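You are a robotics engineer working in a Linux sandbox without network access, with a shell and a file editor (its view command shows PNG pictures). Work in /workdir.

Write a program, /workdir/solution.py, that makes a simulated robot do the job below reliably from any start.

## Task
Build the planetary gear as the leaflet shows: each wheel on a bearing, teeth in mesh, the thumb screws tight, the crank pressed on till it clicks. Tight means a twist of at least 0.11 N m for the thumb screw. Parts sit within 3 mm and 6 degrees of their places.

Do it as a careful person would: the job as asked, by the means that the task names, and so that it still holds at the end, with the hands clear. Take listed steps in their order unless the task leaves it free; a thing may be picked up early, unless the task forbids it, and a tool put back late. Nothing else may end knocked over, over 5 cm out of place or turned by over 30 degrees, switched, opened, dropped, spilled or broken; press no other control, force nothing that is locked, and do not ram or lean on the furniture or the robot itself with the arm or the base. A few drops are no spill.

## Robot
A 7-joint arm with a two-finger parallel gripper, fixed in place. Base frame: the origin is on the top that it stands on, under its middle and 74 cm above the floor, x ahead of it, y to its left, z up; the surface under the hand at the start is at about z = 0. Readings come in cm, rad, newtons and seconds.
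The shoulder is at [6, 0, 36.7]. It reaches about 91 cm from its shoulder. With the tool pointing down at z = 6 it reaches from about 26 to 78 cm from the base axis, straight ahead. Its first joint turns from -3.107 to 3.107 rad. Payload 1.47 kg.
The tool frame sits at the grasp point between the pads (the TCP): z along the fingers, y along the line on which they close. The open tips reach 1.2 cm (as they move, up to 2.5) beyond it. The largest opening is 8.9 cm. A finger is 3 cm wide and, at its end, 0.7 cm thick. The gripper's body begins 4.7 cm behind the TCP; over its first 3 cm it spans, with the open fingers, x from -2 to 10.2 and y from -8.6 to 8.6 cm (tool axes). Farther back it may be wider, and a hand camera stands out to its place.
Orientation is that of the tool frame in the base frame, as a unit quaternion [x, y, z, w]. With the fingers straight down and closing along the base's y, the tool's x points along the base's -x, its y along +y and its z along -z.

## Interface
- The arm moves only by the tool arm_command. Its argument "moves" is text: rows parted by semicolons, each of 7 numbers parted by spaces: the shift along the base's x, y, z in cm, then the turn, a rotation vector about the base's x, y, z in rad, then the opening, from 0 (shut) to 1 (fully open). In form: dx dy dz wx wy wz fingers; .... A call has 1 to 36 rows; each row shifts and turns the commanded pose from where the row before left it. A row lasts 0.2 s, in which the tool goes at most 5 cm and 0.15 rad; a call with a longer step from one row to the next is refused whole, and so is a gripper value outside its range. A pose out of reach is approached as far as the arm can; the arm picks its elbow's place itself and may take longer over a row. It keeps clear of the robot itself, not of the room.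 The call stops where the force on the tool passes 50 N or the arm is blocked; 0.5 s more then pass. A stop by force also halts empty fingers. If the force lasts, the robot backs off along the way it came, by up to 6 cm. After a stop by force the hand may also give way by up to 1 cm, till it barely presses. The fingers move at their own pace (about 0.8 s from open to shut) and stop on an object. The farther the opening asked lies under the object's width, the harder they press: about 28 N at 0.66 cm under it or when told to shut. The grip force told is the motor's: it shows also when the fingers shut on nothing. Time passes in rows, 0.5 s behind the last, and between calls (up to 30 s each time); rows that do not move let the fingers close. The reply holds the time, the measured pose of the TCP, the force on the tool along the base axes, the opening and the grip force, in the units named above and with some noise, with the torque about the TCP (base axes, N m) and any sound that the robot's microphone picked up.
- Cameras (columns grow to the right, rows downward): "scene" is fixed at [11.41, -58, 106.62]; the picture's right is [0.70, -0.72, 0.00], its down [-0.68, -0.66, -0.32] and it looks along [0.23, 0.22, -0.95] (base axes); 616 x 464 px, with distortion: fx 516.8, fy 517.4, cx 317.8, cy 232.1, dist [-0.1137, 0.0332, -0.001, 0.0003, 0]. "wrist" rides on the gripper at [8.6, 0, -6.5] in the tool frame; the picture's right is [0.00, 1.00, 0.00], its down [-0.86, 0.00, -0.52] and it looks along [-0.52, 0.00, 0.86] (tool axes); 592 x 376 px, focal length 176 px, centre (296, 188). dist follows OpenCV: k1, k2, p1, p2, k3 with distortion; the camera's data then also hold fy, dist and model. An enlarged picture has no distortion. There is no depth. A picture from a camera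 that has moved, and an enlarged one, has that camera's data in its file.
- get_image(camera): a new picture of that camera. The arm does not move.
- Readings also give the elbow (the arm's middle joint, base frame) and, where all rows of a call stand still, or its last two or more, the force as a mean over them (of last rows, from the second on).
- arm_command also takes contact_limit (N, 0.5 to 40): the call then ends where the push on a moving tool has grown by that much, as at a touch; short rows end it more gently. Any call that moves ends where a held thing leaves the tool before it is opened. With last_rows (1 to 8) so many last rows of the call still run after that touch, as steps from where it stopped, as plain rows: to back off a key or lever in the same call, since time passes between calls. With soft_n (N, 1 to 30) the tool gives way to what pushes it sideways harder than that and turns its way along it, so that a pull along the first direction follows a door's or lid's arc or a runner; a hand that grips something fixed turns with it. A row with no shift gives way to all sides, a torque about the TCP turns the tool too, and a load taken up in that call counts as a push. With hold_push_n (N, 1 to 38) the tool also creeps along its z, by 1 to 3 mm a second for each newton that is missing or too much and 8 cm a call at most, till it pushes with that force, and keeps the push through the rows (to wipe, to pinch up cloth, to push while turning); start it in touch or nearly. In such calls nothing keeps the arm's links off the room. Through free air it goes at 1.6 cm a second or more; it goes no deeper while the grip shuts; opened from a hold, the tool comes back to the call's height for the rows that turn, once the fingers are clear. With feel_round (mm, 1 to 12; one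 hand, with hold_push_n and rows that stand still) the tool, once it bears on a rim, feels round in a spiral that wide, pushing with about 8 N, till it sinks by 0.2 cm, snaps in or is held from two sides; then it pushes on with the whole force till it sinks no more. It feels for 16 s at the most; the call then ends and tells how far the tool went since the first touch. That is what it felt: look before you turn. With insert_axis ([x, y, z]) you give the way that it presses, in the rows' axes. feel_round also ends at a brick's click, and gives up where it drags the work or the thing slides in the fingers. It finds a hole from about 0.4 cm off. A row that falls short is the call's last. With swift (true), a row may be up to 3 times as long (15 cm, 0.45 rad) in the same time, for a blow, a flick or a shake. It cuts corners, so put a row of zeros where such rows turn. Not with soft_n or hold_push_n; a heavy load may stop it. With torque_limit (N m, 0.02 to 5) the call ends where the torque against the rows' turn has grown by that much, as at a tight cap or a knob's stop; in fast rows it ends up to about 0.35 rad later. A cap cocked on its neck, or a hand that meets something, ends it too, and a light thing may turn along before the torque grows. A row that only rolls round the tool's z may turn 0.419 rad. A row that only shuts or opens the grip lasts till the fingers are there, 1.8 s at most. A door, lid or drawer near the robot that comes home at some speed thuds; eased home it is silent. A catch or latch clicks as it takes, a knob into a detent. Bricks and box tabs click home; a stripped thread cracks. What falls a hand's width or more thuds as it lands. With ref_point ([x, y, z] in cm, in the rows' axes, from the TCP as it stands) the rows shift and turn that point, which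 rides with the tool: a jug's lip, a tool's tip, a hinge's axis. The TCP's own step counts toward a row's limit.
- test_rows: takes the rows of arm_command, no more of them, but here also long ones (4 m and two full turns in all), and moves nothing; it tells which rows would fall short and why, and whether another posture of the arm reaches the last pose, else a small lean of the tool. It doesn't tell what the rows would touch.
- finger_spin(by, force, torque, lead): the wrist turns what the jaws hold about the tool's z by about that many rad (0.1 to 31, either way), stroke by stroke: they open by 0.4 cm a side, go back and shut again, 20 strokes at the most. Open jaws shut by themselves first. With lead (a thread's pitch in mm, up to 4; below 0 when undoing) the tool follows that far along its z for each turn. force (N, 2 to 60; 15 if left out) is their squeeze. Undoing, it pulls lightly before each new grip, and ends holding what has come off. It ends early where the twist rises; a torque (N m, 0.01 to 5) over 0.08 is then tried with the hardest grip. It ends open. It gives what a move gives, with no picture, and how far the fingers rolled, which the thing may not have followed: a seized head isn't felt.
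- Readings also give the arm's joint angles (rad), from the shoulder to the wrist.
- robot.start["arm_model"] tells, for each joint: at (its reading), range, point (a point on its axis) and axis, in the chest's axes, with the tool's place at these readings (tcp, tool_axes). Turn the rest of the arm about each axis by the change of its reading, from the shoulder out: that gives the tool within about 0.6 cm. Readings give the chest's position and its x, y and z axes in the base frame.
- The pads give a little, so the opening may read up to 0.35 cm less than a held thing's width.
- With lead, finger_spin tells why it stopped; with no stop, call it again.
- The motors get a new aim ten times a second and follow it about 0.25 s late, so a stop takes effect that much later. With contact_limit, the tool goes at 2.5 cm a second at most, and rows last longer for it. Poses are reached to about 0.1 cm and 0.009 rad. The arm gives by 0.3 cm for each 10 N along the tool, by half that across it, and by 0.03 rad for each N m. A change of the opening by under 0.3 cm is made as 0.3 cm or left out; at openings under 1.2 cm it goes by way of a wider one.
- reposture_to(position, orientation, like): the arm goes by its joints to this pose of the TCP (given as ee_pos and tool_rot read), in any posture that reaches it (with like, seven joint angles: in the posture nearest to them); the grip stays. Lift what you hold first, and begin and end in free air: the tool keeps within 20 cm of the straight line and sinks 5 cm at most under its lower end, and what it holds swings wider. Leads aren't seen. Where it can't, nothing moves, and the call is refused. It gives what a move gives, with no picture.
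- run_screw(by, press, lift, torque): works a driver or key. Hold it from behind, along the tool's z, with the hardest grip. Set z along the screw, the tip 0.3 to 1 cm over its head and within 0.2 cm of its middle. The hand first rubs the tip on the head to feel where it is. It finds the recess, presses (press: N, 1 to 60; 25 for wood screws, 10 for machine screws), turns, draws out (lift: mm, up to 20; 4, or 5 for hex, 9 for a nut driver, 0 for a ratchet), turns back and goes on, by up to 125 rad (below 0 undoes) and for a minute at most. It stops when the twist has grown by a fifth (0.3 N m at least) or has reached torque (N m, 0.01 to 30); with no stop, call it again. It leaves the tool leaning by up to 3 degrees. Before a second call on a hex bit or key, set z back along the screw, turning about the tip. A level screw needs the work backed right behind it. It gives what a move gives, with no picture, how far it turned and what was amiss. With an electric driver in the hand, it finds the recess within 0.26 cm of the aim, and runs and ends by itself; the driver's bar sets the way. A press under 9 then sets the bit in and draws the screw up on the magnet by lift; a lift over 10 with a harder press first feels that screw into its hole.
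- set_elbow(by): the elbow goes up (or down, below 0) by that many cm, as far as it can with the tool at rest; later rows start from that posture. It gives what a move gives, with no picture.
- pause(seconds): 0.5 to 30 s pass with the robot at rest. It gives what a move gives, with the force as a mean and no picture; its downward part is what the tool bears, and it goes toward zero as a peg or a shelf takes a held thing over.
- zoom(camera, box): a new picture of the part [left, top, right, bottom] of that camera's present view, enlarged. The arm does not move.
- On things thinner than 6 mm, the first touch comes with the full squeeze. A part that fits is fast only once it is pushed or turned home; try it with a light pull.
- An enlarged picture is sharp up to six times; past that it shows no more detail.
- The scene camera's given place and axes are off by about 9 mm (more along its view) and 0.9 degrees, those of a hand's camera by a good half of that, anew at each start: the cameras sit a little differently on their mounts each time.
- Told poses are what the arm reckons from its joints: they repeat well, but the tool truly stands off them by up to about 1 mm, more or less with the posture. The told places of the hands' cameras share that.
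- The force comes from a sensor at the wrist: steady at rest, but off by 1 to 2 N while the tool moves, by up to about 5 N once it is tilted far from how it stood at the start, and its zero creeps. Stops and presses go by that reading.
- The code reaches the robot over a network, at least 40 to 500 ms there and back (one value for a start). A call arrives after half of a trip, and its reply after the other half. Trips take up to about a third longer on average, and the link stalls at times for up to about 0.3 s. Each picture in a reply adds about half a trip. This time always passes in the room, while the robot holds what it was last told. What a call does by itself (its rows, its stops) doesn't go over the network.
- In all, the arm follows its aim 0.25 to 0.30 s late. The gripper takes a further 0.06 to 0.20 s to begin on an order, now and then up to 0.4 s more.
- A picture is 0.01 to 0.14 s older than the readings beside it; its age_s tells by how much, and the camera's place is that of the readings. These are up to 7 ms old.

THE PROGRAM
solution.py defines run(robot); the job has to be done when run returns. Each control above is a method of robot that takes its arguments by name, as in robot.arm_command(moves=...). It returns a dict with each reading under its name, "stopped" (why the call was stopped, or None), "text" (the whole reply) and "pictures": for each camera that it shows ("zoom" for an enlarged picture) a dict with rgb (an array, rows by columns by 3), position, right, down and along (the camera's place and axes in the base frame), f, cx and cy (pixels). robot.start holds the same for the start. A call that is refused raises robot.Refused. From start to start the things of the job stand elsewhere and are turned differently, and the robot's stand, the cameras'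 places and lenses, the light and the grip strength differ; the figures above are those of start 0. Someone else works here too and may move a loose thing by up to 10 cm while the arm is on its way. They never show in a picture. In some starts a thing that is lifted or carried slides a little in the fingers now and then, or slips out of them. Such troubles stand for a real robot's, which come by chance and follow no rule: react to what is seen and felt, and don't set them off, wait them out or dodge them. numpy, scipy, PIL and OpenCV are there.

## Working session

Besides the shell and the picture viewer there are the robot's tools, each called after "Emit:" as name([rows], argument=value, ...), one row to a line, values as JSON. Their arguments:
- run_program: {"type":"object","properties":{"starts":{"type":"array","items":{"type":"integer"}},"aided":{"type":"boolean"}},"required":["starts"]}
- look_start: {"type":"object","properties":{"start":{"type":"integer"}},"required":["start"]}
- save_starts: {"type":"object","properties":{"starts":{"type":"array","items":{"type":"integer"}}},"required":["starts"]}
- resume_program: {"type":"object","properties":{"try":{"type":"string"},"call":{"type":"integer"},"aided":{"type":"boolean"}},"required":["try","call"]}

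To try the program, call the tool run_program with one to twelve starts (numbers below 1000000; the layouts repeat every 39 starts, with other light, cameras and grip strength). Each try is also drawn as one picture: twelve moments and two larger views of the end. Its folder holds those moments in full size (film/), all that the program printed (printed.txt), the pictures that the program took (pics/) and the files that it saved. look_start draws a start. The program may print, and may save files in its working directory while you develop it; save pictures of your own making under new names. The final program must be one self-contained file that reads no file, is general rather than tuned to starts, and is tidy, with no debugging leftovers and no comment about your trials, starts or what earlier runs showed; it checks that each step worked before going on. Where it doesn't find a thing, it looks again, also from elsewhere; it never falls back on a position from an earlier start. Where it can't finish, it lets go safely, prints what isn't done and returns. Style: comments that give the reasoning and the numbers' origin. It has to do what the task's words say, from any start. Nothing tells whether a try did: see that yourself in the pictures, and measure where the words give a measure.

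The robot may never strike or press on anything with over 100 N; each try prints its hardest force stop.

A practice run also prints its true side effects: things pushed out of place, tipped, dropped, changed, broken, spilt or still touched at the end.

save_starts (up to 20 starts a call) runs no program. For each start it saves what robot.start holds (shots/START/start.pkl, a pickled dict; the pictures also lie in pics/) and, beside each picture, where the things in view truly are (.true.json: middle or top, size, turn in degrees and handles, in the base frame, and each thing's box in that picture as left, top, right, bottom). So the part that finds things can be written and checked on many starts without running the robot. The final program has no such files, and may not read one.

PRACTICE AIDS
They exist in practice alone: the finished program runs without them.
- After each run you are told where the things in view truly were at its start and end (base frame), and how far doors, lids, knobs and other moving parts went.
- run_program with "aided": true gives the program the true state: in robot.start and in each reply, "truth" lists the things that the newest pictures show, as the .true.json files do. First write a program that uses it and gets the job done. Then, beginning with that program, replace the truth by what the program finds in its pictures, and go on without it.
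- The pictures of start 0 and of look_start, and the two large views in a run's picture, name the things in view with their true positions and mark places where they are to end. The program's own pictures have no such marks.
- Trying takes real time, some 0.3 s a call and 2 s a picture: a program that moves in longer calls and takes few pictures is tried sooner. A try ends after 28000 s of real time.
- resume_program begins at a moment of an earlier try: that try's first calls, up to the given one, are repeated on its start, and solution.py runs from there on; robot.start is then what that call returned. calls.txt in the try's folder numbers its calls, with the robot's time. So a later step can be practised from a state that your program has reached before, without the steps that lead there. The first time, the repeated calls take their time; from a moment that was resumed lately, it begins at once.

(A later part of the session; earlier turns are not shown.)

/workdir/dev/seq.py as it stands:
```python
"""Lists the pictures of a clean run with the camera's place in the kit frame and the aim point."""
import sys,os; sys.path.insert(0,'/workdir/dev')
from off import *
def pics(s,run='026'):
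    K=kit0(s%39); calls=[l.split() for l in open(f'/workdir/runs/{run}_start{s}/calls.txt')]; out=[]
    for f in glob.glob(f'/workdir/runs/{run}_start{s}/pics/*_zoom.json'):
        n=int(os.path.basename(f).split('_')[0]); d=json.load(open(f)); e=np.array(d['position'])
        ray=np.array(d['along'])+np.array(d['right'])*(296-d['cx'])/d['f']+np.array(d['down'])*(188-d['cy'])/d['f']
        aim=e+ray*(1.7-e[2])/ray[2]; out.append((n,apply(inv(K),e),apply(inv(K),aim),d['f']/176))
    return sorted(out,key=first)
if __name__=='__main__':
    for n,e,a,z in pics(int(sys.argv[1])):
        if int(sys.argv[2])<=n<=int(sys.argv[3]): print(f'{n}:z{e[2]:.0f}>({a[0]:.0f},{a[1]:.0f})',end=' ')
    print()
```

Emit:
run_program(starts=[125,133,129,122,128,32,33,34,35,36,37,38])

```text
start 125: the program ran to its end; ended at 2299 s after 1227 calls; force stops 0; side effects: none; picture: runs/029_start125/film.png
truly, at the start (base frame, cm): skate bearing middle [16.0, -17.2, 1.8], turned 0.0 degrees; skate bearing middle [21.5, -17.2, 1.8], turned 0.0 degrees; skate bearing middle [27.0, -17.2, 1.8], turned 0.0 degrees; skate bearing middle [32.5, -17.2, 1.8], turned 0.0 degrees; planet gear middle [43.7, -23.2, 1.2], turned -21.0 degrees; brass spacer middle [69.6, 7.8, 1.9], turned -56.0 degrees; planet gear middle [26.5, -10.9, 1.5], turned -100.0 degrees; brass spacer middle [58.0, -12.9, 1.9], turned -147.0 degrees; planet gear middle [38.6, -15.3, 1.5], turned 67.0 degrees; brass spacer middle [65.1, -5.5, 1.9], turned 92.0 degrees; sun gear middle [29.6, -23.9, 3.7], turned 140.0 degrees; ring gear middle [24.0, 1.8, 1.6], turned 0.0 degrees; carrier bridge middle [72.2, -10.3, 1.2], turned 98.0 degrees; thumb screw middle [47.4, 9.8, 1.7], turned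 -73.0 degrees; thumb screw middle [63.8, -22.3, 1.0], turned -165.0 degrees; thumb screw middle [57.2, -17.4, 1.7], turned -177.0 degrees
truly, at the end (base frame, cm): planet gear middle [40.3, -4.0, 3.7], turned 59.0 degrees; brass spacer middle [46.6, -4.0, 4.8], turned -61.0 degrees; planet gear middle [43.5, 1.4, 3.7], turned -152.0 degrees; brass spacer middle [40.3, -3.9, 4.8], turned -133.0 degrees; planet gear middle [46.6, -4.0, 3.7], turned 88.0 degrees; brass spacer middle [43.5, 1.5, 4.8], turned 21.0 degrees; sun gear middle [43.5, -2.2, 6.3], turned -164.0 degrees; ring gear middle [43.5, -2.2, 3.8], turned 14.0 degrees; carrier bridge middle [43.5, -1.2, 6.3], turned -1.0 degrees; thumb screw middle [46.6, -4.0, 6.8], turned 3.0 degrees; thumb screw middle [40.3, -3.9, 6.8], turned -49.0 degrees; thumb screw middle [43.5, 1.4, 6.8], turned 9.0 degrees; hand crank middle [46.0, -2.2, 10.4], turned -1.0 degrees; gear base middle [43.5, -2.2, 3.7], turned 0.0 degrees; gear kit board middle [43.5, -5.7, 1.0], turned 0.0 degrees; gear leaflet middle [65.2, 23.9, 13.3], turned 2.0 degrees
The planetary gear is built.

start 133: the program ran to its end; ended at 1934 s after 1223 calls; force stops 0; side effects: none; picture: runs/029_start133/film.png
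truly, at the start (base frame, cm): skate bearing middle [21.0, -12.2, 1.8], turned 0.0 degrees; skate bearing middle [26.5, -12.2, 1.8], turned 0.0 degrees; skate bearing middle [32.0, -12.2, 1.8], turned 0.0 degrees; skate bearing middle [37.5, -12.2, 1.8], turned 0.0 degrees; planet gear middle [21.7, -5.2, 1.5], turned 0.0 degrees; brass spacer middle [67.5, -12.6, 1.9], turned -47.0 degrees; planet gear middle [38.3, -18.3, 1.2], turned 145.0 degrees; brass spacer middle [55.0, -15.7, 1.9], turned 93.0 degrees; planet gear middle [64.4, -18.6, 1.2], turned 103.0 degrees; brass spacer middle [47.8, -18.6, 1.1], turned 98.0 degrees; sun gear middle [49.9, 15.3, 4.1], turned -109.0 degrees; ring gear middle [29.0, 6.8, 1.6], turned 0.0 degrees; carrier bridge middle [62.5, 14.0, 1.2], turned -20.0 degrees; thumb screw middle [64.6, 3.9, 1.7], turned 121.0 degrees; thumb screw middle [49.7, -7.5, 1.7], turned 157.0 degrees; thumb screw middle [71.5, -6.8, 1.7], turned 34.0 degrees
truly, at the end (base frame, cm): planet gear middle [51.4, 1.0, 3.7], turned -38.0 degrees; brass spacer middle [51.4, 1.1, 4.8], turned -106.0 degrees; planet gear middle [45.2, 1.1, 3.7], turned -153.0 degrees; brass spacer middle [45.2, 1.1, 4.8], turned 104.0 degrees; planet gear middle [48.4, 6.4, 3.7], turned 113.0 degrees; brass spacer middle [48.3, 6.5, 4.8], turned 167.0 degrees; sun gear middle [48.4, 2.9, 6.3], turned -130.0 degrees; ring gear middle [48.3, 2.7, 3.8], turned -28.0 degrees; carrier bridge middle [49.1, 2.4, 6.3], turned -120.0 degrees; thumb screw middle [48.4, 6.5, 6.8], turned -6.0 degrees; thumb screw middle [45.2, 1.1, 6.8], turned -113.0 degrees; thumb screw middle [51.4, 1.1, 6.8], turned 17.0 degrees; hand crank middle [50.8, 2.9, 10.4], turned 1.0 degrees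; gear base middle [48.3, 2.9, 3.7], turned 0.0 degrees; gear kit board middle [48.5, -0.7, 1.0], turned 0.0 degrees; box leaflet middle [22.4, 31.0, 13.3], turned -4.0 degrees
The planetary gear is built.

start 129: the program ran to its end; ended at 1744 s after 1222 calls; force stops 0; side effects: none; picture: runs/029_start129/film.png
truly, at the start (base frame, cm): skate bearing middle [27.2, 21.0, 1.8], turned 90.0 degrees; skate bearing middle [27.2, 26.5, 1.8], turned 90.0 degrees; skate bearing middle [27.2, 32.0, 1.8], turned 90.0 degrees; skate bearing middle [27.2, 37.5, 1.8], turned 90.0 degrees; planet gear middle [33.1, 16.0, 0.7], turned -103.0 degrees; brass spacer middle [22.6, 68.1, 1.9], turned -116.0 degrees; planet gear middle [25.3, 60.5, 1.7], turned 144.0 degrees; brass spacer middle [32.0, 46.7, 1.9], turned -32.0 degrees; planet gear middle [25.3, 44.6, 1.5], turned -149.0 degrees; brass spacer middle [26.6, 78.3, 1.9], turned -178.0 degrees; sun gear middle [31.0, 71.7, 4.1], turned 78.0 degrees; ring gear middle [8.2, 29.0, 1.6], turned 90.0 degrees; carrier bridge middle [10.6, 71.7, 1.2], turned -29.0 degrees; thumb screw middle [18.2, 35.7, 1.7], turned 44.0 degrees; thumb screw middle [22.7, 53.6, 1.7], turned -1.0 degrees; thumb screw middle [1.7, 53.8, 1.7], turned 113.0 degrees
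truly, at the end (base frame, cm): planet gear middle [8.6, 48.4, 3.7], turned -32.0 degrees; brass spacer middle [14.1, 45.3, 4.8], turned -45.0 degrees; planet gear middle [14.0, 45.3, 3.7], turned 147.0 degrees; brass spacer middle [8.7, 48.5, 4.8], turned -24.0 degrees; planet gear middle [14.0, 51.6, 3.7], turned -153.0 degrees; brass spacer middle [14.1, 51.6, 4.8], turned -87.0 degrees; sun gear middle [12.3, 48.5, 6.3], turned 17.0 degrees; ring gear middle [12.2, 48.4, 3.8], turned -146.0 degrees; carrier bridge middle [12.7, 49.2, 6.3], turned -30.0 degrees; thumb screw middle [14.1, 45.3, 6.8], turned -75.0 degrees; thumb screw middle [8.7, 48.4, 6.8], turned 103.0 degrees; thumb screw middle [14.1, 51.6, 6.8], turned 54.0 degrees; hand crank middle [12.3, 50.9, 10.4], turned 89.0 degrees; gear base middle [12.3, 48.4, 3.7], turned 90.0 degrees; gear kit board middle [15.8, 48.5, 1.0], turned 90.0 degrees; gear leaflet middle [-20.8, 71.2, 13.3], turned 86.0 degrees
ring: the ring has not stayed in its place
crank: the crank is no longer where it was
The planetary gear is built.

start 122: the program ran to its end; ended at 1762 s after 1187 calls; force stops 0; side effects: none; picture: runs/029_start122/film.png
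truly, at the start (base frame, cm): skate bearing middle [2.7, -27.0, 1.8], turned -45.0 degrees; skate bearing middle [6.6, -30.9, 1.8], turned -45.0 degrees; skate bearing middle [10.5, -34.8, 1.8], turned -45.0 degrees; skate bearing middle [14.4, -38.7, 1.8], turned -45.0 degrees; planet gear middle [10.9, -26.2, 1.5], turned -144.0 degrees; brass spacer middle [23.1, -25.0, 1.9], turned 133.0 degrees; planet gear middle [18.5, -22.5, 1.5], turned -125.0 degrees; brass spacer middle [35.1, -61.7, 1.9], turned 100.0 degrees; planet gear middle [26.4, -56.4, 1.5], turned 68.0 degrees; brass spacer middle [44.4, -50.5, 1.9], turned 161.0 degrees; sun gear middle [18.1, -46.1, 4.1], turned -96.0 degrees; ring gear middle [28.7, -16.0, 1.6], turned -130.0 degrees; carrier bridge middle [55.8, -44.4, 1.2], turned -60.0 degrees; thumb screw middle [6.3, -39.5, 0.9], turned -83.0 degrees; thumb screw middle [50.7, -53.6, 1.7], turned -140.0 degrees; thumb screw middle [55.2, -55.3, 1.7], turned 156.0 degrees
truly, at the end (base frame, cm): planet gear middle [33.7, -39.3, 3.7], turned -136.0 degrees; brass spacer middle [35.4, -33.3, 4.8], turned -167.0 degrees; planet gear middle [29.3, -34.9, 3.7], turned -16.0 degrees; brass spacer middle [33.7, -39.3, 4.8], turned 150.0 degrees; planet gear middle [35.3, -33.3, 3.7], turned -164.0 degrees; brass spacer middle [29.3, -34.9, 4.8], turned 151.0 degrees; sun gear middle [32.8, -35.9, 6.3], turned -60.0 degrees; ring gear middle [32.7, -35.8, 3.8], turned -140.0 degrees; carrier bridge middle [33.5, -35.2, 6.3], turned -45.0 degrees; thumb screw middle [33.7, -39.3, 6.8], turned -121.0 degrees; thumb screw middle [35.4, -33.3, 6.8], turned -51.0 degrees; thumb screw middle [29.3, -34.9, 6.8], turned -148.0 degrees; hand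 crank middle [34.5, -37.6, 10.4], turned -45.0 degrees; gear base middle [32.8, -35.8, 3.7], turned -45.0 degrees; gear kit board middle [30.3, -38.4, 1.0], turned -45.0 degrees; gear leaflet middle [69.1, -32.0, 13.3], turned -51.0 degrees
screw: the screw is not both down and tight
crank: the fingers met something above the crank
The planetary gear is built.

start 128: the program ran to its end; ended at 2151 s after 1241 calls; force stops 0; side effects: none; picture: runs/029_start128/film.png
truly, at the start (base frame, cm): skate bearing middle [16.0, -17.2, 1.8], turned 0.0 degrees; skate bearing middle [21.5, -17.2, 1.8], turned 0.0 degrees; skate bearing middle [27.0, -17.2, 1.8], turned 0.0 degrees; skate bearing middle [32.5, -17.2, 1.8], turned 0.0 degrees; planet gear middle [25.7, -22.5, 1.4], turned 104.0 degrees; brass spacer middle [72.4, -17.5, 1.9], turned -179.0 degrees; planet gear middle [23.9, -10.2, 1.5], turned 20.0 degrees; brass spacer middle [52.5, 8.9, 1.9], turned 110.0 degrees; planet gear middle [31.1, -10.2, 1.5], turned 40.0 degrees; brass spacer middle [43.4, -21.3, 1.9], turned -156.0 degrees; sun gear middle [66.6, 0.6, 4.1], turned -159.0 degrees; ring gear middle [24.0, 1.8, 1.6], turned 0.0 degrees; carrier bridge middle [40.1, 11.6, 1.0], turned -75.0 degrees; thumb screw middle [69.5, -11.9, 1.7], turned -108.0 degrees; thumb screw middle [60.8, 1.8, 1.7], turned 116.0 degrees; thumb screw middle [64.3, -23.0, 0.9], turned 28.0 degrees
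truly, at the end (base frame, cm): planet gear middle [43.4, 1.4, 3.7], turned 117.0 degrees; brass spacer middle [46.6, -4.0, 4.8], turned -158.0 degrees; planet gear middle [46.6, -4.0, 3.7], turned 26.0 degrees; brass spacer middle [43.4, 1.4, 4.8], turned 47.0 degrees; planet gear middle [40.3, -4.0, 3.7], turned 88.0 degrees; brass spacer middle [40.4, -4.0, 4.8], turned -122.0 degrees; sun gear middle [43.5, -2.2, 6.3], turned -71.0 degrees; ring gear middle [43.4, -2.3, 3.8], turned -166.0 degrees; carrier bridge middle [44.3, -2.6, 6.3], turned -120.0 degrees; thumb screw middle [40.3, -4.0, 6.8], turned -149.0 degrees; thumb screw middle [43.4, 1.4, 6.8], turned 4.0 degrees; thumb screw middle [46.6, -4.0, 6.8], turned 3.0 degrees; hand crank middle [45.9, -2.2, 10.4], turned 0.0 degrees; gear base middle [43.5, -2.2, 3.7], turned 0.0 degrees; gear kit board middle [43.5, -5.7, 1.0], turned 0.0 degrees; box leaflet middle [23.7, 29.6, 13.3], turned -3.0 degrees
planet: the way was cut short: stopped in row 10: the held thing left the tool; the commanded pose is now the measured one
carrier: the carrier has slipped out of the fingers
The planetary gear is built.

start 32: the program ran to its end; ended at 1716 s after 1140 calls; force stops 0; side effects: none; picture: runs/029_start32/film.png
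truly, at the start (base frame, cm): skate bearing middle [2.7, -27.0, 1.8], turned -45.0 degrees; skate bearing middle [6.6, -30.9, 1.8], turned -45.0 degrees; skate bearing middle [10.5, -34.8, 1.8], turned -45.0 degrees; skate bearing middle [14.4, -38.7, 1.8], turned -45.0 degrees; planet gear middle [8.1, -22.6, 1.5], turned -45.0 degrees; brass spacer middle [33.0, -64.2, 1.9], turned 172.0 degrees; planet gear middle [14.4, -31.0, 1.5], turned -124.0 degrees; brass spacer middle [44.1, -38.0, 1.9], turned -147.0 degrees; planet gear middle [38.3, -23.7, 1.5], turned 40.0 degrees; brass spacer middle [31.0, -61.9, 1.9], turned -161.0 degrees; sun gear middle [39.0, -68.3, 4.1], turned 110.0 degrees; ring gear middle [27.4, -19.3, 1.6], turned 134.0 degrees; carrier bridge middle [53.4, -37.2, 1.2], turned -65.0 degrees; thumb screw middle [42.6, -49.6, 1.7], turned 119.0 degrees; thumb screw middle [55.7, -51.1, 1.7], turned 107.0 degrees; thumb screw middle [24.4, -55.3, 1.7], turned -20.0 degrees
truly, at the end (base frame, cm): planet gear middle [29.2, -34.8, 3.7], turned 16.0 degrees; brass spacer middle [29.2, -34.7, 4.8], turned -176.0 degrees; planet gear middle [35.1, -33.0, 3.7], turned -74.0 degrees; brass spacer middle [33.6, -39.1, 4.8], turned -158.0 degrees; planet gear middle [33.6, -39.1, 3.7], turned 133.0 degrees; brass spacer middle [35.1, -33.0, 4.8], turned 164.0 degrees; sun gear middle [32.7, -35.7, 6.3], turned 123.0 degrees; ring gear middle [32.6, -35.6, 3.8], turned 101.0 degrees; carrier bridge middle [33.3, -35.0, 6.3], turned -44.0 degrees; thumb screw middle [35.2, -33.0, 6.8], turned -25.0 degrees; thumb screw middle [33.6, -39.1, 6.8], turned 101.0 degrees; thumb screw middle [29.2, -34.7, 6.8], turned -112.0 degrees; hand crank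 middle [34.5, -37.3, 10.4], turned -44.0 degrees; gear base middle [32.7, -35.6, 3.7], turned -44.0 degrees; gear kit board middle [30.2, -38.3, 1.0], turned -45.0 degrees; gear leaflet middle [73.2, -28.5, 13.3], turned -53.0 degrees
screw: the way was cut short: stopped in row 5: the held thing left the tool; the commanded pose is now the measured one
The planetary gear is built.

start 33: the program ran to its end; ended at 2050 s after 1241 calls; force stops 0; side effects: none; picture: runs/029_start33/film.png
truly, at the start (base frame, cm): skate bearing middle [16.0, -17.2, 1.8], turned 0.0 degrees; skate bearing middle [21.5, -17.2, 1.8], turned 0.0 degrees; skate bearing middle [27.0, -17.2, 1.8], turned 0.0 degrees; skate bearing middle [32.5, -17.2, 1.8], turned 0.0 degrees; planet gear middle [16.7, -10.2, 1.5], turned 0.0 degrees; brass spacer middle [60.8, -23.3, 1.1], turned 84.0 degrees; planet gear middle [27.5, -23.8, 1.2], turned 127.0 degrees; brass spacer middle [65.0, -18.5, 1.9], turned -133.0 degrees; planet gear middle [52.4, -14.7, 1.5], turned -12.0 degrees; brass spacer middle [74.7, -23.1, 1.1], turned -81.0 degrees; sun gear middle [59.3, 7.4, 4.1], turned 161.0 degrees; ring gear middle [24.0, 1.8, 1.6], turned 0.0 degrees; carrier bridge middle [71.7, 5.4, 1.2], turned -95.0 degrees; thumb screw middle [75.7, -2.2, 1.5], turned -143.0 degrees; thumb screw middle [48.7, -23.1, 0.9], turned -133.0 degrees; thumb screw middle [70.5, -19.3, 1.7], turned 104.0 degrees
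truly, at the end (base frame, cm): planet gear middle [40.2, -3.9, 3.7], turned -2.0 degrees; brass spacer middle [46.5, -3.8, 4.8], turned 102.0 degrees; planet gear middle [43.3, 1.5, 3.7], turned -63.0 degrees; planet gear middle [46.4, -3.9, 3.7], turned -5.0 degrees; brass spacer middle [43.3, 1.5, 4.8], turned -73.0 degrees; sun gear middle [43.4, -2.1, 6.3], turned 169.0 degrees; ring gear middle [43.3, -2.2, 3.8], turned 4.0 degrees; carrier bridge middle [44.2, -2.5, 6.3], turned -119.0 degrees; thumb screw middle [40.2, -3.9, 6.8], turned -61.0 degrees; thumb screw middle [43.3, 1.5, 6.8], turned -20.0 degrees; thumb screw middle [46.5, -3.8, 6.8], turned -15.0 degrees; hand crank middle [45.8, -2.1, 10.4], turned 0.0 degrees; gear base middle [43.3, -2.1, 3.7], turned 0.0 degrees; gear kit board middle [43.5, -5.7, 1.0], turned 0.0 degrees; gear leaflet middle [66.3, 27.7, 13.3], turned 1.0 degrees; box leaflet middle [19.4, 27.9, 13.3], turned -6.0 degrees
The planetary gear is built.

start 34: the program ran to its end; ended at 2169 s after 1361 calls; force stops 0; side effects: none; picture: runs/029_start34/film.png
truly, at the start (base frame, cm): skate bearing middle [27.2, 21.0, 1.8], turned 90.0 degrees; skate bearing middle [27.2, 26.5, 1.8], turned 90.0 degrees; skate bearing middle [27.2, 32.0, 1.8], turned 90.0 degrees; skate bearing middle [27.2, 37.5, 1.8], turned 90.0 degrees; planet gear middle [20.2, 21.7, 1.5], turned 90.0 degrees; brass spacer middle [1.2, 40.7, 1.9], turned -46.0 degrees; planet gear middle [0.1, 47.8, 1.5], turned 149.0 degrees; brass spacer middle [-2.2, 67.3, 0.6], turned -88.0 degrees; planet gear middle [26.0, 53.4, 1.5], turned -75.0 degrees; brass spacer middle [23.7, 40.1, 1.9], turned 72.0 degrees; sun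 gear middle [33.6, 46.5, 3.8], turned 81.0 degrees; ring gear middle [8.2, 29.0, 1.6], turned 90.0 degrees; carrier bridge middle [7.8, 67.0, 1.2], turned 90.0 degrees; thumb screw middle [34.3, 53.7, 1.3], turned -13.0 degrees; thumb screw middle [12.5, 76.6, 1.7], turned -56.0 degrees; thumb screw middle [32.5, 74.2, 1.0], turned 63.0 degrees
truly, at the end (base frame, cm): planet gear middle [14.1, 45.3, 3.7], turned 151.0 degrees; brass spacer middle [14.1, 45.3, 4.8], turned -63.0 degrees; planet gear middle [14.1, 51.5, 3.7], turned 89.0 degrees; brass spacer middle [14.1, 51.5, 4.8], turned -158.0 degrees; planet gear middle [8.6, 48.3, 3.7], turned -89.0 degrees; brass spacer middle [8.6, 48.3, 4.8], turned 131.0 degrees; sun gear middle [12.2, 48.4, 6.3], turned 165.0 degrees; ring gear middle [12.3, 48.3, 3.8], turned 45.0 degrees; carrier bridge middle [11.3, 48.4, 6.3], turned 90.0 degrees; thumb screw middle [8.7, 48.4, 6.8], turned 77.0 degrees; thumb screw middle [14.0, 51.5, 6.8], turned 81.0 degrees; thumb screw middle [14.1, 45.3, 6.8], turned -98.0 degrees; hand crank middle [12.2, 50.9, 10.4], turned 90.0 degrees; gear base middle [12.3, 48.4, 3.7], turned 90.0 degrees; gear kit board middle [15.7, 48.5, 1.0], turned 90.0 degrees; box leaflet middle [-21.3, 27.1, 13.3], turned 88.0 degrees
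bearing: the bearing did not find its seat
bearing: the bearing did not find its seat
screw: a move was stopped: stopped in row 3: the held thing left the tool; the commanded pose is now the measured one
The planetary gear is built.

start 35: the program ran to its end; ended at 1893 s after 1302 calls; force stops 1, the hardest at 55 N; side effects: none; picture: runs/029_start35/film.png
truly, at the start (base frame, cm): skate bearing middle [16.0, -17.2, 1.8], turned 0.0 degrees; skate bearing middle [21.5, -17.2, 1.8], turned 0.0 degrees; skate bearing middle [27.0, -17.2, 1.8], turned 0.0 degrees; skate bearing middle [32.5, -17.2, 1.8], turned 0.0 degrees; planet gear middle [26.2, -23.1, 1.3], turned 65.0 degrees; brass spacer middle [53.6, -6.7, 1.9], turned -156.0 degrees; planet gear middle [23.1, -9.2, 1.5], turned -31.0 degrees; brass spacer middle [33.3, -9.6, 1.9], turned -37.0 degrees; planet gear middle [38.9, 9.3, 1.5], turned -66.0 degrees; brass spacer middle [61.1, -3.4, 1.9], turned -180.0 degrees; sun gear middle [50.3, -23.6, 3.8], turned -66.0 degrees; ring gear middle [24.0, 1.8, 1.6], turned 0.0 degrees; carrier bridge middle [71.1, -0.6, 1.2], turned 128.0 degrees; thumb screw middle [66.5, 10.5, 1.7], turned 139.0 degrees; thumb screw middle [71.7, -18.5, 1.7], turned 87.0 degrees; thumb screw middle [58.0, -18.2, 1.7], turned -153.0 degrees
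truly, at the end (base frame, cm): skate bearing middle [46.7, -4.1, 3.4], turned 118.0 degrees; skate bearing middle [40.5, -4.1, 3.4], turned 66.0 degrees; skate bearing middle [43.6, 1.3, 3.4], turned 121.0 degrees; planet gear middle [43.6, 1.4, 3.7], turned -89.0 degrees; brass spacer middle [53.7, -6.7, 1.9], turned -156.0 degrees; planet gear middle [46.7, -4.0, 3.8], turned 29.0 degrees; brass spacer middle [33.4, -9.6, 1.9], turned -37.0 degrees; planet gear middle [40.4, -4.1, 3.7], turned -121.0 degrees; brass spacer middle [61.2, -3.4, 1.9], turned -180.0 degrees; sun gear middle [43.4, -2.2, 7.3], turned -165.0 degrees; ring gear middle [24.1, 1.8, 1.6], turned 0.0 degrees; carrier bridge middle [71.1, -0.6, 1.2], turned 128.0 degrees; thumb screw middle [66.5, 10.4, 1.7], turned 139.0 degrees; thumb screw middle [71.8, -18.5, 1.7], turned 87.0 degrees; thumb screw middle [58.1, -18.2, 1.7], turned -153.0 degrees; hand crank middle [15.5, -23.8, 1.1], turned 21.0 degrees
sun: the sun was 0.7 cm off its height when pressed
sun: the sun was 0.8 cm off its height when pressed
sun: the sun was 0.8 cm off its height when pressed
sun: the sun was 0.7 cm off its height when pressed
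sun: the sun was 0.8 cm off its height when pressed
sun: the sun was 0.7 cm off its height when pressed
sun: the sun was 0.8 cm off its height when pressed
sun: the sun was 0.7 cm off its height when pressed
Stopped because the sun could not be fitted. Not fitted: sun, ring, spacer, spacer, spacer, carrier, screw, screw, screw, crank.

start 36: the program ran to its end; ended at 1938 s after 1282 calls; force stops 0; side effects: none; picture: runs/029_start36/film.png
truly, at the start (base frame, cm): skate bearing middle [21.0, -7.2, 1.8], turned 0.0 degrees; skate bearing middle [26.5, -7.2, 1.8], turned 0.0 degrees; skate bearing middle [32.0, -7.2, 1.8], turned 0.0 degrees; skate bearing middle [37.5, -7.2, 1.8], turned 0.0 degrees; planet gear middle [21.7, -0.2, 1.5], turned 0.0 degrees; brass spacer middle [77.7, -4.3, 1.9], turned 64.0 degrees; planet gear middle [28.6, -13.8, 1.1], turned 41.0 degrees; brass spacer middle [70.5, -10.7, 1.9], turned 55.0 degrees; planet gear middle [31.5, -2.2, 1.5], turned 178.0 degrees; brass spacer middle [78.1, 5.7, 1.9], turned 61.0 degrees; sun gear middle [46.6, -11.3, 4.1], turned -51.0 degrees; ring gear middle [29.0, 11.8, 1.6], turned 0.0 degrees; carrier bridge middle [66.0, 8.7, 1.2], turned 20.0 degrees; thumb screw middle [48.6, 19.6, 1.7], turned 29.0 degrees; thumb screw middle [53.4, -9.7, 1.7], turned 141.0 degrees; thumb screw middle [59.9, -4.3, 1.7], turned 93.0 degrees
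truly, at the end (base frame, cm): planet gear middle [45.5, 5.9, 3.7], turned 0.0 degrees; planet gear middle [51.7, 5.9, 3.7], turned 87.0 degrees; brass spacer middle [48.6, 11.3, 4.8], turned 113.0 degrees; planet gear middle [48.6, 11.3, 3.7], turned -150.0 degrees; sun gear middle [48.7, 7.7, 6.3], turned -13.0 degrees; ring gear middle [48.6, 7.7, 3.8], turned -75.0 degrees; carrier bridge middle [47.8, 7.3, 6.3], turned 121.0 degrees; thumb screw middle [45.5, 5.9, 6.8], turned -120.0 degrees; thumb screw middle [48.6, 11.3, 6.8], turned 12.0 degrees; thumb screw middle [51.7, 6.0, 6.8], turned -30.0 degrees; hand crank middle [51.1, 7.8, 10.4], turned 1.0 degrees; gear base middle [48.6, 7.7, 3.7], turned 0.0 degrees; gear kit board middle [48.6, 4.3, 1.0], turned 0.0 degrees; gear leaflet middle [71.5, 34.9, 13.3], turned 0.0 degrees; box leaflet middle [22.3, 34.9, 13.3], turned 0.0 degrees; green bobbin middle [86.0, 8.3, 1.2], turned 34.0 degrees
bearing: the bearing did not find its seat
The planetary gear is built.

start 37: the program ran to its end; ended at 1847 s after 1217 calls; force stops 0; side effects: none; picture: runs/029_start37/film.png
truly, at the start (base frame, cm): skate bearing middle [2.7, -27.0, 1.8], turned -45.0 degrees; skate bearing middle [6.6, -30.9, 1.8], turned -45.0 degrees; skate bearing middle [10.5, -34.8, 1.8], turned -45.0 degrees; skate bearing middle [14.3, -38.7, 1.8], turned -45.0 degrees; planet gear middle [8.1, -22.6, 1.5], turned -45.0 degrees; brass spacer middle [30.0, -55.7, 1.9], turned -137.0 degrees; planet gear middle [37.1, -21.0, 1.3], turned -85.0 degrees; brass spacer middle [19.3, -38.5, 1.9], turned 109.0 degrees; planet gear middle [-0.9, -32.6, 1.2], turned 68.0 degrees; brass spacer middle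 [39.7, -46.3, 1.9], turned -43.0 degrees; sun gear middle [47.8, -34.2, 4.1], turned 61.0 degrees; ring gear middle [21.8, -19.2, 1.6], turned -45.0 degrees; carrier bridge middle [48.9, -45.8, 1.2], turned -45.0 degrees; thumb screw middle [54.4, -42.3, 1.7], turned 126.0 degrees; thumb screw middle [41.4, -59.7, 1.7], turned -169.0 degrees; thumb screw middle [56.8, -55.0, 1.7], turned 110.0 degrees
truly, at the end (base frame, cm): planet gear middle [29.2, -34.8, 3.7], turned 14.0 degrees; brass spacer middle [35.3, -33.3, 4.8], turned -151.0 degrees; planet gear middle [33.6, -39.3, 3.7], turned -48.0 degrees; brass spacer middle [33.6, -39.2, 4.8], turned 125.0 degrees; planet gear middle [35.3, -33.3, 3.7], turned -168.0 degrees; brass spacer middle [29.2, -34.8, 4.8], turned -48.0 degrees; sun gear middle [32.7, -35.8, 6.3], turned 61.0 degrees; ring gear middle [32.7, -35.8, 3.8], turned -91.0 degrees; carrier bridge middle [33.3, -35.1, 6.3], turned -46.0 degrees; thumb screw middle [35.3, -33.2, 6.8], turned -33.0 degrees; thumb screw middle [33.5, -39.2, 6.8], turned -53.0 degrees; thumb screw middle [29.2, -34.8, 6.8], turned -144.0 degrees; hand crank middle [34.4, -37.6, 10.4], turned -46.0 degrees; gear base middle [32.7, -35.7, 3.7], turned -46.0 degrees; gear kit board middle [30.3, -38.4, 1.0], turned -45.0 degrees; box leaflet middle [39.2, 2.1, 13.3], turned -49.0 degrees
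bearing: the bearing did not find its seat
The planetary gear is built.

start 38: the program ran to its end; ended at 1976 s after 1256 calls; force stops 0; side effects: none; picture: runs/029_start38/film.png
truly, at the start (base frame, cm): skate bearing middle [21.0, -17.2, 1.8], turned 0.0 degrees; skate bearing middle [26.5, -17.2, 1.8], turned 0.0 degrees; skate bearing middle [32.0, -17.2, 1.8], turned 0.0 degrees; skate bearing middle [37.5, -17.2, 1.8], turned 0.0 degrees; planet gear middle [26.7, -22.7, 1.4], turned 93.0 degrees; brass spacer middle [37.7, -1.2, 1.9], turned 6.0 degrees; planet gear middle [45.7, 9.5, 1.5], turned -86.0 degrees; brass spacer middle [58.4, -8.8, 1.9], turned -135.0 degrees; planet gear middle [29.4, -9.6, 1.5], turned 154.0 degrees; brass spacer middle [60.3, -2.3, 1.9], turned 70.0 degrees; sun gear middle [72.2, -23.7, 3.7], turned -42.0 degrees; ring gear middle [29.0, 1.8, 1.6], turned 0.0 degrees; carrier bridge middle [75.0, -1.7, 1.2], turned 5.0 degrees; thumb screw middle [68.1, -1.7, 1.7], turned -169.0 degrees; thumb screw middle [66.3, 2.0, 1.7], turned -86.0 degrees; thumb screw middle [62.4, 6.0, 1.7], turned -65.0 degrees
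truly, at the end (base frame, cm): planet gear middle [48.4, 1.6, 3.7], turned -115.0 degrees; brass spacer middle [51.5, -3.8, 4.8], turned -12.0 degrees; planet gear middle [45.3, -3.8, 3.7], turned -145.0 degrees; brass spacer middle [45.3, -3.8, 4.8], turned -128.0 degrees; planet gear middle [51.5, -3.8, 3.7], turned -148.0 degrees; brass spacer middle [48.4, 1.6, 4.8], turned 109.0 degrees; sun gear middle [48.5, -2.0, 6.3], turned 42.0 degrees; ring gear middle [48.3, -2.1, 3.8], turned -4.0 degrees; carrier bridge middle [47.6, -2.5, 6.3], turned 121.0 degrees; thumb screw middle [48.4, 1.6, 6.8], turned 5.0 degrees; thumb screw middle [45.3, -3.8, 6.8], turned -104.0 degrees; thumb screw middle [51.5, -3.8, 6.8], turned -4.0 degrees; hand crank middle [50.8, -2.0, 10.4], turned 0.0 degrees; gear base middle [48.4, -2.0, 3.7], turned 1.0 degrees; gear kit board middle [48.5, -5.6, 1.0], turned 0.0 degrees; box leaflet middle [29.0, 29.3, 13.3], turned -3.0 degrees
sun: the way was cut short: stopped in row 8: the held thing left the tool; the commanded pose is now the measured one
The planetary gear is built.
```

```bash
cd /workdir && cmp solution.py final_v027.py && echo "solution.py = v027"; stat -c '%y %n' runs/029_*/printed.txt | sort | tail -2; sed -n 110,207p src/80_build.py; cat src/90_run.py; python3 dev/seq.py 35 0 1400 2>&1 | tail -1 | cut -c1-200
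```

```text
solution.py = v027
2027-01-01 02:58:49.533472004 +0000 runs/029_start35/printed.txt
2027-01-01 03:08:48.535290810 +0000 runs/029_start34/printed.txt
        # Midway through a stroke, the fingers close across the line from the screw to the sun.
        start = STROKE / 2 + min((0, PI), key=lambda a: sum(
            self.strain(tool(a + side * STROKE / 2), (2.6,), heights) for side in (1, -1)))
        arm.lift(max(0.5, self.base[2, 3] + 15 - arm.position[2]))
        arm.grip(2.6)
        self.travel(shift(0, 0, 4.0) @ tool(start))
        self.locate()
        head = self.find_head(screw)
        if head is None:
            self.reject(screw, "does not stand on its pin")
        arm.settle(shift(0, 0, 1.5) @ tool(start))
        if arm.probe(tool(start), 4):
            raise Trouble("the fingers met something beside the screw")
        # Fast strokes would overshoot the torque, so they end 1.5 mm before the screw seems due.
        tight = self.screw_down((min((head - self.base)[2, 3] - lowest, THREAD) - 0.15) / PITCH * 2 * PI)
        arm.lift(4.0)
        head = self.find_head(screw)
        if head is None:
            raise Trouble("the screw's head does not show after turning")
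        screw.pose[2, 3] = (head - self.base)[2, 3]
        if not tight or screw.pose[2, 3] > lowest + 0.35:
            raise Trouble("the screw is not both down and tight")

    def screw_down(self, free):
        """Turns the screw between the fingers stroke by stroke, fast for the first `free` rad.
        Tells whether the twist rose to TIGHT."""
        arm, turned = self.arm, 0.0
        while turned < max(free, 0) + 30:
            arm.grip(0)
            if not 1.5 < arm.opening < 2.15:
                closed = arm.opening
                arm.grip(2.6)
                raise Trouble(f"the fingers closed to {closed:.1f} cm on the screw's head")
            before, fast = arm.pose, turned + STROKE < free
            stopped = arm.roll(STROKE, 0.36 if fast else 0.05, torque_limit=TIGHT)
            rolled = -rotvec(arm.pose @ inv(before))[2]
            note("stroke", turned, rolled, stopped, arm.reply["wrist_torque"], arm.force)
            arm.grip(2.45)
            if stopped:
                return "torque" in stopped
            arm.roll(-STROKE, 0.36)
            turned += rolled
        return False

    def finish(self, part, step):
        if step.kind == "screw":
            self.tighten(part)
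        elif step.tips:
            self.press_home(part, step)
        else:
            self.confirm(part, step)
        note("built", part)

    def recover(self):
        """Leaves the hand empty and clear after a trouble, and looks at what has become of things."""
        arm = self.arm
        if self.held and not self.holding():
            self.held, self.scene = None, arm.position
        arm.lift(max(0.5, self.base[2, 3] + 15 - arm.position[2]))
        if self.held:
            kind, heights = self.held.kind, self.heights()
            ups = [self.grasp.up] + [Z] * (kind != "screw")
            self.set_down([resting(kind, up, spot, a) for up in ups
                           for spot in self.spots_for(kind, up, arm.position, heights) for a in angles(12)], 1.0)
        elif self.scene is not None:
            self.survey_round(self.scene, 11)

    def do(self, step):
        """Does a step, setting things straight and trying again after each trouble."""
        count = len(self.built)
        for attempt in range(8):
            try:
                if attempt:
                    self.recover()
                if len(self.built) == count:
                    self.place(step)
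                return self.finish(self.built[-1], step)
            except Hopeless:
                raise
            except (Trouble, self.robot.Refused, *BAD_FIT) as trouble:
                print(f"{step.kind}: {trouble}")
                note("TROUBLE", trouble)
        raise Trouble(f"the {step.kind} could not be fitted")

    def withdraw(self):
        """Ends with an empty hand, well above the table."""
        arm = self.arm
        try:
            if self.held:
                self.recover()
        except (Trouble, self.robot.Refused, *BAD_FIT) as trouble:
            print(trouble)
        if self.holding():   # it goes down where it is, so that it does not fall
            arm.probe(shift(0, 0, -arm.position[2]) @ arm.pose, 2.5)
            self.let_go()
        arm.follow([shift(0, 0, max(3, 25 - arm.position[2])) @ arm.pose])


def run(robot):
    builder, to_do = Builder(robot), list(STEPS)
    try:
        builder.find_kit()
        builder.survey(TILES)
        while to_do:
            builder.do(to_do[0])
            to_do.pop(0)
        print("The planetary gear is built.")
    except (Trouble, robot.Refused, *BAD_FIT) as trouble:
        print(f"Stopped because {trouble}. Not fitted: {', '.join(step.kind for step in to_do)}.")
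    builder.withdraw()
FileNotFoundError: [Errno 2] No such file or directory: '/workdir/shots/35/pics/000_scene.true.json'
```

View /workdir/runs/029_start35/film.png

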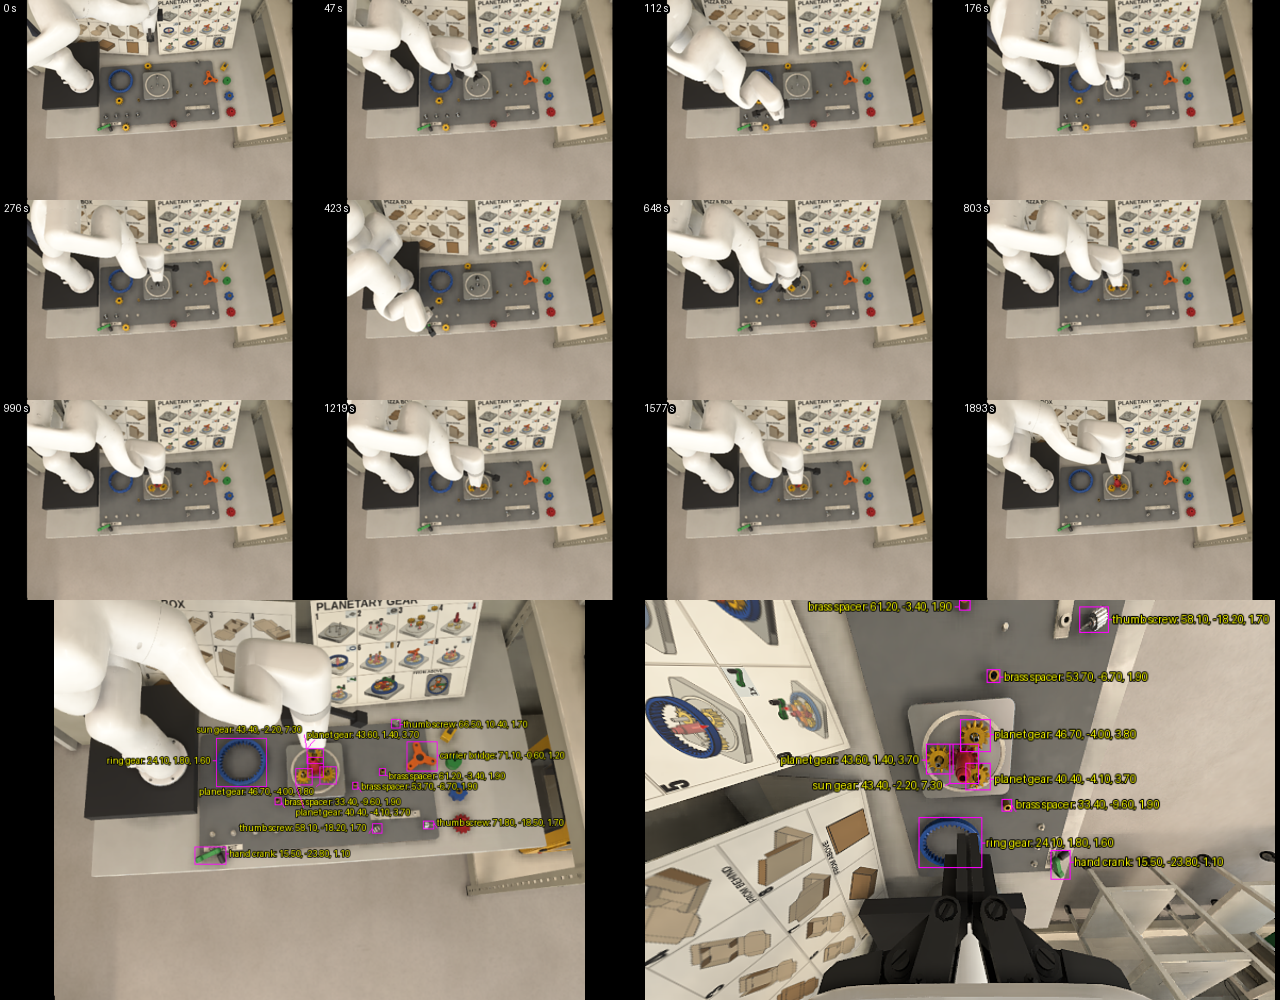

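```bash
cd /workdir && cat src/75_fit.py
```

```text
# ---------------------------------------------------------------- putting parts in their places

class Fitter(Fetcher):
    """Brings a held part down onto its seat, and presses it home if it is a tight fit."""

    def base_cues(self, view):
        """The edges of the plate and of the parts that sit close on it, as far as nothing hides them."""
        cover, cues = self.arm.fingers_in(view), []
        if self.held:
            cover = cover | silhouette(view, self.arm.pose @ self.held.pose, self.held.solid)

        def curves_of(part, pieces):
            def curves(view, T):
                points, normals, signs = outline(view, T @ part.pose, pieces, -1, part.solid, 6)
                return apply(part.pose, points), normals, signs
            return curves

        for kind in ("crank", "sun", "screw", "base", "carrier"):   # from the top down
            for part in (part for part in self.built if part.kind == kind):
                pieces = SHAFT if kind == "sun" else part.solid
                if kind == "base":
                    cues.append(unhidden((view, view.light, pin_curves, 0.03), cover))
                    continue
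                if kind in ("sun", "carrier"):
                    cues.append(unhidden((view, colourfulness(view.rgb, kind), curves_of(part, pieces), 0.1), cover))
                cover = cover | silhouette(view, self.base @ part.pose, pieces)
        for part in self.built[1:]:
            cover = cover | silhouette(view, self.base @ part.pose, part.solid)
        return cues + [unhidden((view, view.light, track_curves, 0.03), cover)]

    def locate(self):
        """Measures the base anew from where the hand is: it can creep on the mat, and the arm's
        own error differs by a millimetre from posture to posture."""
        around = np.vstack([polar(6.8, angles(12), TRACK_TOP), PINS + PIN_TOP * Z, [SUN_TOP * Z]])
        view = self.arm.look(apply(self.base, around))
        cues, spread = self.base_cues(view), np.array([0.2, 0.2, 0.1, 0.01])

        def fit(start):
            return fit_edges(cues, lambda x: level(self.base, x), start, spread, (8, 5, 3, 2, 2))

        x, share = fit(np.zeros(4))
        if share < 0.55:   # it may have been shoved
            other, better = fit(search_level(cues, self.base, 3.0))
            x, share = (other, better) if better > share + 0.2 else (x, share)
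        note("locate", x, share, view, cues)
        if share > 0.4:
            self.base = level(self.base, x)

    def stir(self, radius, axis, twist_by, load=0.2):
        """Bears lightly on the part and takes it once round a small circle, turning it to and fro
        about its axis, so that its chamfers catch; then lets the load and the side force off."""
        arm = self.arm
        arm.rest()
        zero, start, step = arm.force, arm.pose, arm.loading_step(load)
        circle = [shift(step + polar(radius, a)) @ about(axis, twist_by * np.sin(a) * Z) for a in angles(8)]
        arm.follow([P @ start for P in [shift(step)] + circle + [shift(step)] * 3])
        force = arm.force - zero
        note("stir", radius, arm.position - start[:3, 3], force)
        arm.rows([np.r_[np.clip(0.025 * force * [1, 1, 0], -0.2, 0.2) - arm.loading_step(0.04 * force[2]), 0, 0, 0]])

    def push(self, seat, limit, stride=0.35, to_click=False):
        """From a light touch, pushes straight down in short steps till the TCP bottoms at the
        height `seat`, or it clicks, or the force reaches the limit; then eases off.
        Returns the height left."""
        arm = self.arm
        arm.rest()
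        zero, spring, loading, clicks = arm.force, np.zeros(3), 1.0, arm.clicks
        for _ in range(40):
            force, before = arm.force - zero, arm.position
            if force[2] > limit or before[2] < seat - 0.35:
                break
            down = np.clip((limit + 1 - force[2]) * 0.04, 0.08, stride)   # the arm yields 0.4 mm/N
            if loading < 0.2 and before[2] > seat + 0.9:
                down = 0.7
            step = arm.loading_step(loading * down) - (1 - loading) * down * Z
            step[:2] += np.clip(0.02 * force[:2], -0.15, 0.15)
            stopped = arm.rows([np.r_[step, 0, 0, 0], np.zeros(6), np.zeros(6)])
            spring = np.zeros(3) if stopped else spring + step - (arm.position - before)
            loading = np.clip(1 - 1.5 * (before - arm.position)[2] / down, 0, 1)
            note("step", arm.position[2] - seat, arm.force - zero, arm.position[:2], arm.opening)
            bottomed = loading > 0.6 and arm.force[2] - zero[2] > force[2] + 10 * down and arm.position[2] < seat + 0.15
            if (arm.clicks > clicks if to_click else bottomed) or (stopped and LET_SLIP not in stopped):
                break
        left = arm.position[2] - seat
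        arm.rows([np.r_[-spring / 3, 0, 0, 0]] * 3)
        return left

    def press(self, part, spot, opening, start, limit=44):
        """Presses a part home with the finger tips on a spot of it, which stands at most `start`
        above its place. Returns how far above its place the spot ended."""
        arm, heights = self.arm, self.heights()
        heights.clear(apply(self.base @ part.pose, spot), 0.7)   # a pin may rise between the tips

        def tool(roll):
            tips = apply(self.base @ part.pose, spot)
            yaw = heading(arm.kin.shoulder - tips) + roll
            return shift(tips + tip_reach(opening) * Z) @ turn(yaw * Z) @ turn(PI * X)

        # The tips hold best against side forces that run across their closing axis.
        roll = min(PI + angles(24),
                   key=lambda a: self.strain(shift(0, 0, 0.2) @ tool(a), (opening,), heights) + 2 * abs(np.sin(a)))
        hover = shift(0, 0, start + 2.0) @ tool(roll)
        arm.lift(max(0.5, hover[2, 3] - arm.position[2]))
        arm.grip(opening)
        q = arm.kin.inverse(hover)
        close_by = q is not None and norm(hover[:3, 3] - arm.position) < 2 and abs(arm.joints - q).max() < 1.7
        if close_by and part.kind != "crank":   # the hand has to go round the crank's knob
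            arm.move(hover)
        else:
            self.travel(hover)
        self.locate()
        T = tool(roll)
        arm.settle(shift(0, 0, start + 0.4) @ T)
        arm.probe(shift(0, 0, -0.4) @ T, 3)
        left = self.push(T[2, 3], limit, to_click=part.kind == "crank")
        arm.lift(start + 2.0 - left, 1.0)
        note("pressed", left)
        return left

    def touch_at(self, over, reach, limit):
        """Lifts the held part to the height of `over`, goes across to it, and comes down by `reach`
        at most, till it touches. Dragging the part there would swing it in the pads."""
        arm = self.arm
        arm.follow([shift(0, 0, over[2, 3] - arm.position[2]) @ arm.pose, over, over,
                    shift(0, 0, -reach) @ over], 0.3, contact_limit=limit)

    @staticmethod
    def poses_round(T, pitch, count):
        """T and poses beside it on a grid of triangles, the likeliest first: the pictures of a held
        part and of its seat are least sure along the camera's view."""
        along, across = unit(np.cross(T[:3, 1], Z)), T[:3, 1]
        grid = [(i + j / 2, 0.87 * j) for i in range(7, -8, -1) for j in range(-3, 4)]
        return [shift(pitch * (a * along + b * across)) @ T
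                for a, b in sorted(grid, key=lambda spot: np.hypot(spot[0], 1.6 * spot[1]))[:count]]

    def work_in(self, T, step, axis):
        """Lowers the held part onto its seat, stirring it where it catches, till it is down or a
        tight fit has taken hold of it."""
        arm, radius = self.arm, 0.18
        for _ in range(7):
            before = arm.position[2] - T[2, 3]
            arm.probe(shift(0, 0, -before - 0.4) @ arm.pose, 3)
            left = arm.position[2] - T[2, 3]
            note("lowered", left, (arm.position - T[:3, 3])[:2])
            if left < 0.2 or radius > 0.4 or not self.holding():
                break
            self.stir(radius, axis, step.twist * radius / 0.18, 0.3 if step.bites else 0.2)
            if arm.position[2] - T[2, 3] < step.bites:
                break
            radius += 0.08 * (arm.position[2] - T[2, 3] > before - 0.6)

    def find_mouth(self, T, step, axis):
        """For a part that is tight from the start. It goes in freely by only 1.5 mm, less than its
        height in the hand is known to. So it is first set down well beside its seat, and then
        stirred on spots round the seat, till it sinks lower than it stood there."""
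        arm, over = self.arm, shift(0, 0, step.entry + 0.35) @ T
        self.touch_at(shift(0.45 * T[:3, 1]) @ over, 0.9, 3)
        top = arm.position[2]
        note("lowered", top - T[2, 3], (arm.position - T[:3, 3])[:2])
        for spot in self.poses_round(over, 0.2, 13):
            self.touch_at(spot, step.entry + 0.75, 3)
            note("lowered", arm.position[2] - T[2, 3], (arm.position - T[:3, 3])[:2])
            self.stir(0.2, axis, 0, 0.3)
            if arm.position[2] < top - 0.1 or not self.holding():
                return
            top = max(arm.position[2], top - 0.03)   # with each stir it may creep up the pads
        raise Trouble(f"the {step.kind} did not find its seat")

    def tap_in(self, T):
        """Tries the held screw's tip on spots ever farther round the mouth of its hole, where the
        tool is at T, till it goes in."""
        arm = self.arm
        arm.rest()
        free, misses = arm.force, [0.0]
        for spot in self.poses_round(shift(0, 0, 0.45) @ T, 0.1, 45):
            rim_depth = min(misses[-4:])   # with each tap the screw may creep in the pads
            self.touch_at(spot, 0.45 + rim_depth + LEAD_IN + 0.45, 2.5)
            depth = T[2, 3] - arm.position[2]
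            if not self.holding() or depth > rim_depth + LEAD_IN + 0.42:
                break
            # Once the thread has caught, a lift of 3 mm pulls on it with some 6 N.
            arm.rows([np.r_[0.15 * Z, 0, 0, 0]] * 2 + [np.zeros(6)] * 3)
            note("tap", (spot - T)[:2, 3], arm.position - T[:3, 3], depth, arm.force - free)
            if arm.force[2] < free[2] - 2.5 or depth > rim_depth + LEAD_IN - 0.13:
                return arm.rows([np.r_[-0.3 * Z, 0, 0, 0]])
            misses.append(depth)
        raise Trouble("the screw's tip did not find the thread")

    def find_head(self, screw):
        """Measures the head of a screw on its pin by the rim of its top; returns its pose, or None."""
        arm, T = self.arm, self.base @ screw.pose
        view = arm.look(apply(T, cylinder(1.5, 1.3, 3.2)))
        cues = [unhidden((view, view.light, head_curves, 0.03), arm.fingers_in(view))]
        starts = [shift(0, 0, z) @ T for z in np.arange(-0.6, 0.61, 0.1)]
        pose, share = max((refine(cues, S, shift(S[:3, 3]), (0.1, 0.1, 0.1, 1e-4, 1e-4, 1e-4), (4, 3, 2, 1.5))
                           for S in starts), key=second)
        note("head", share, pose, T, view)
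        return pose if share > 0.6 and norm((pose - T)[:2, 3]) < 0.4 else None
```

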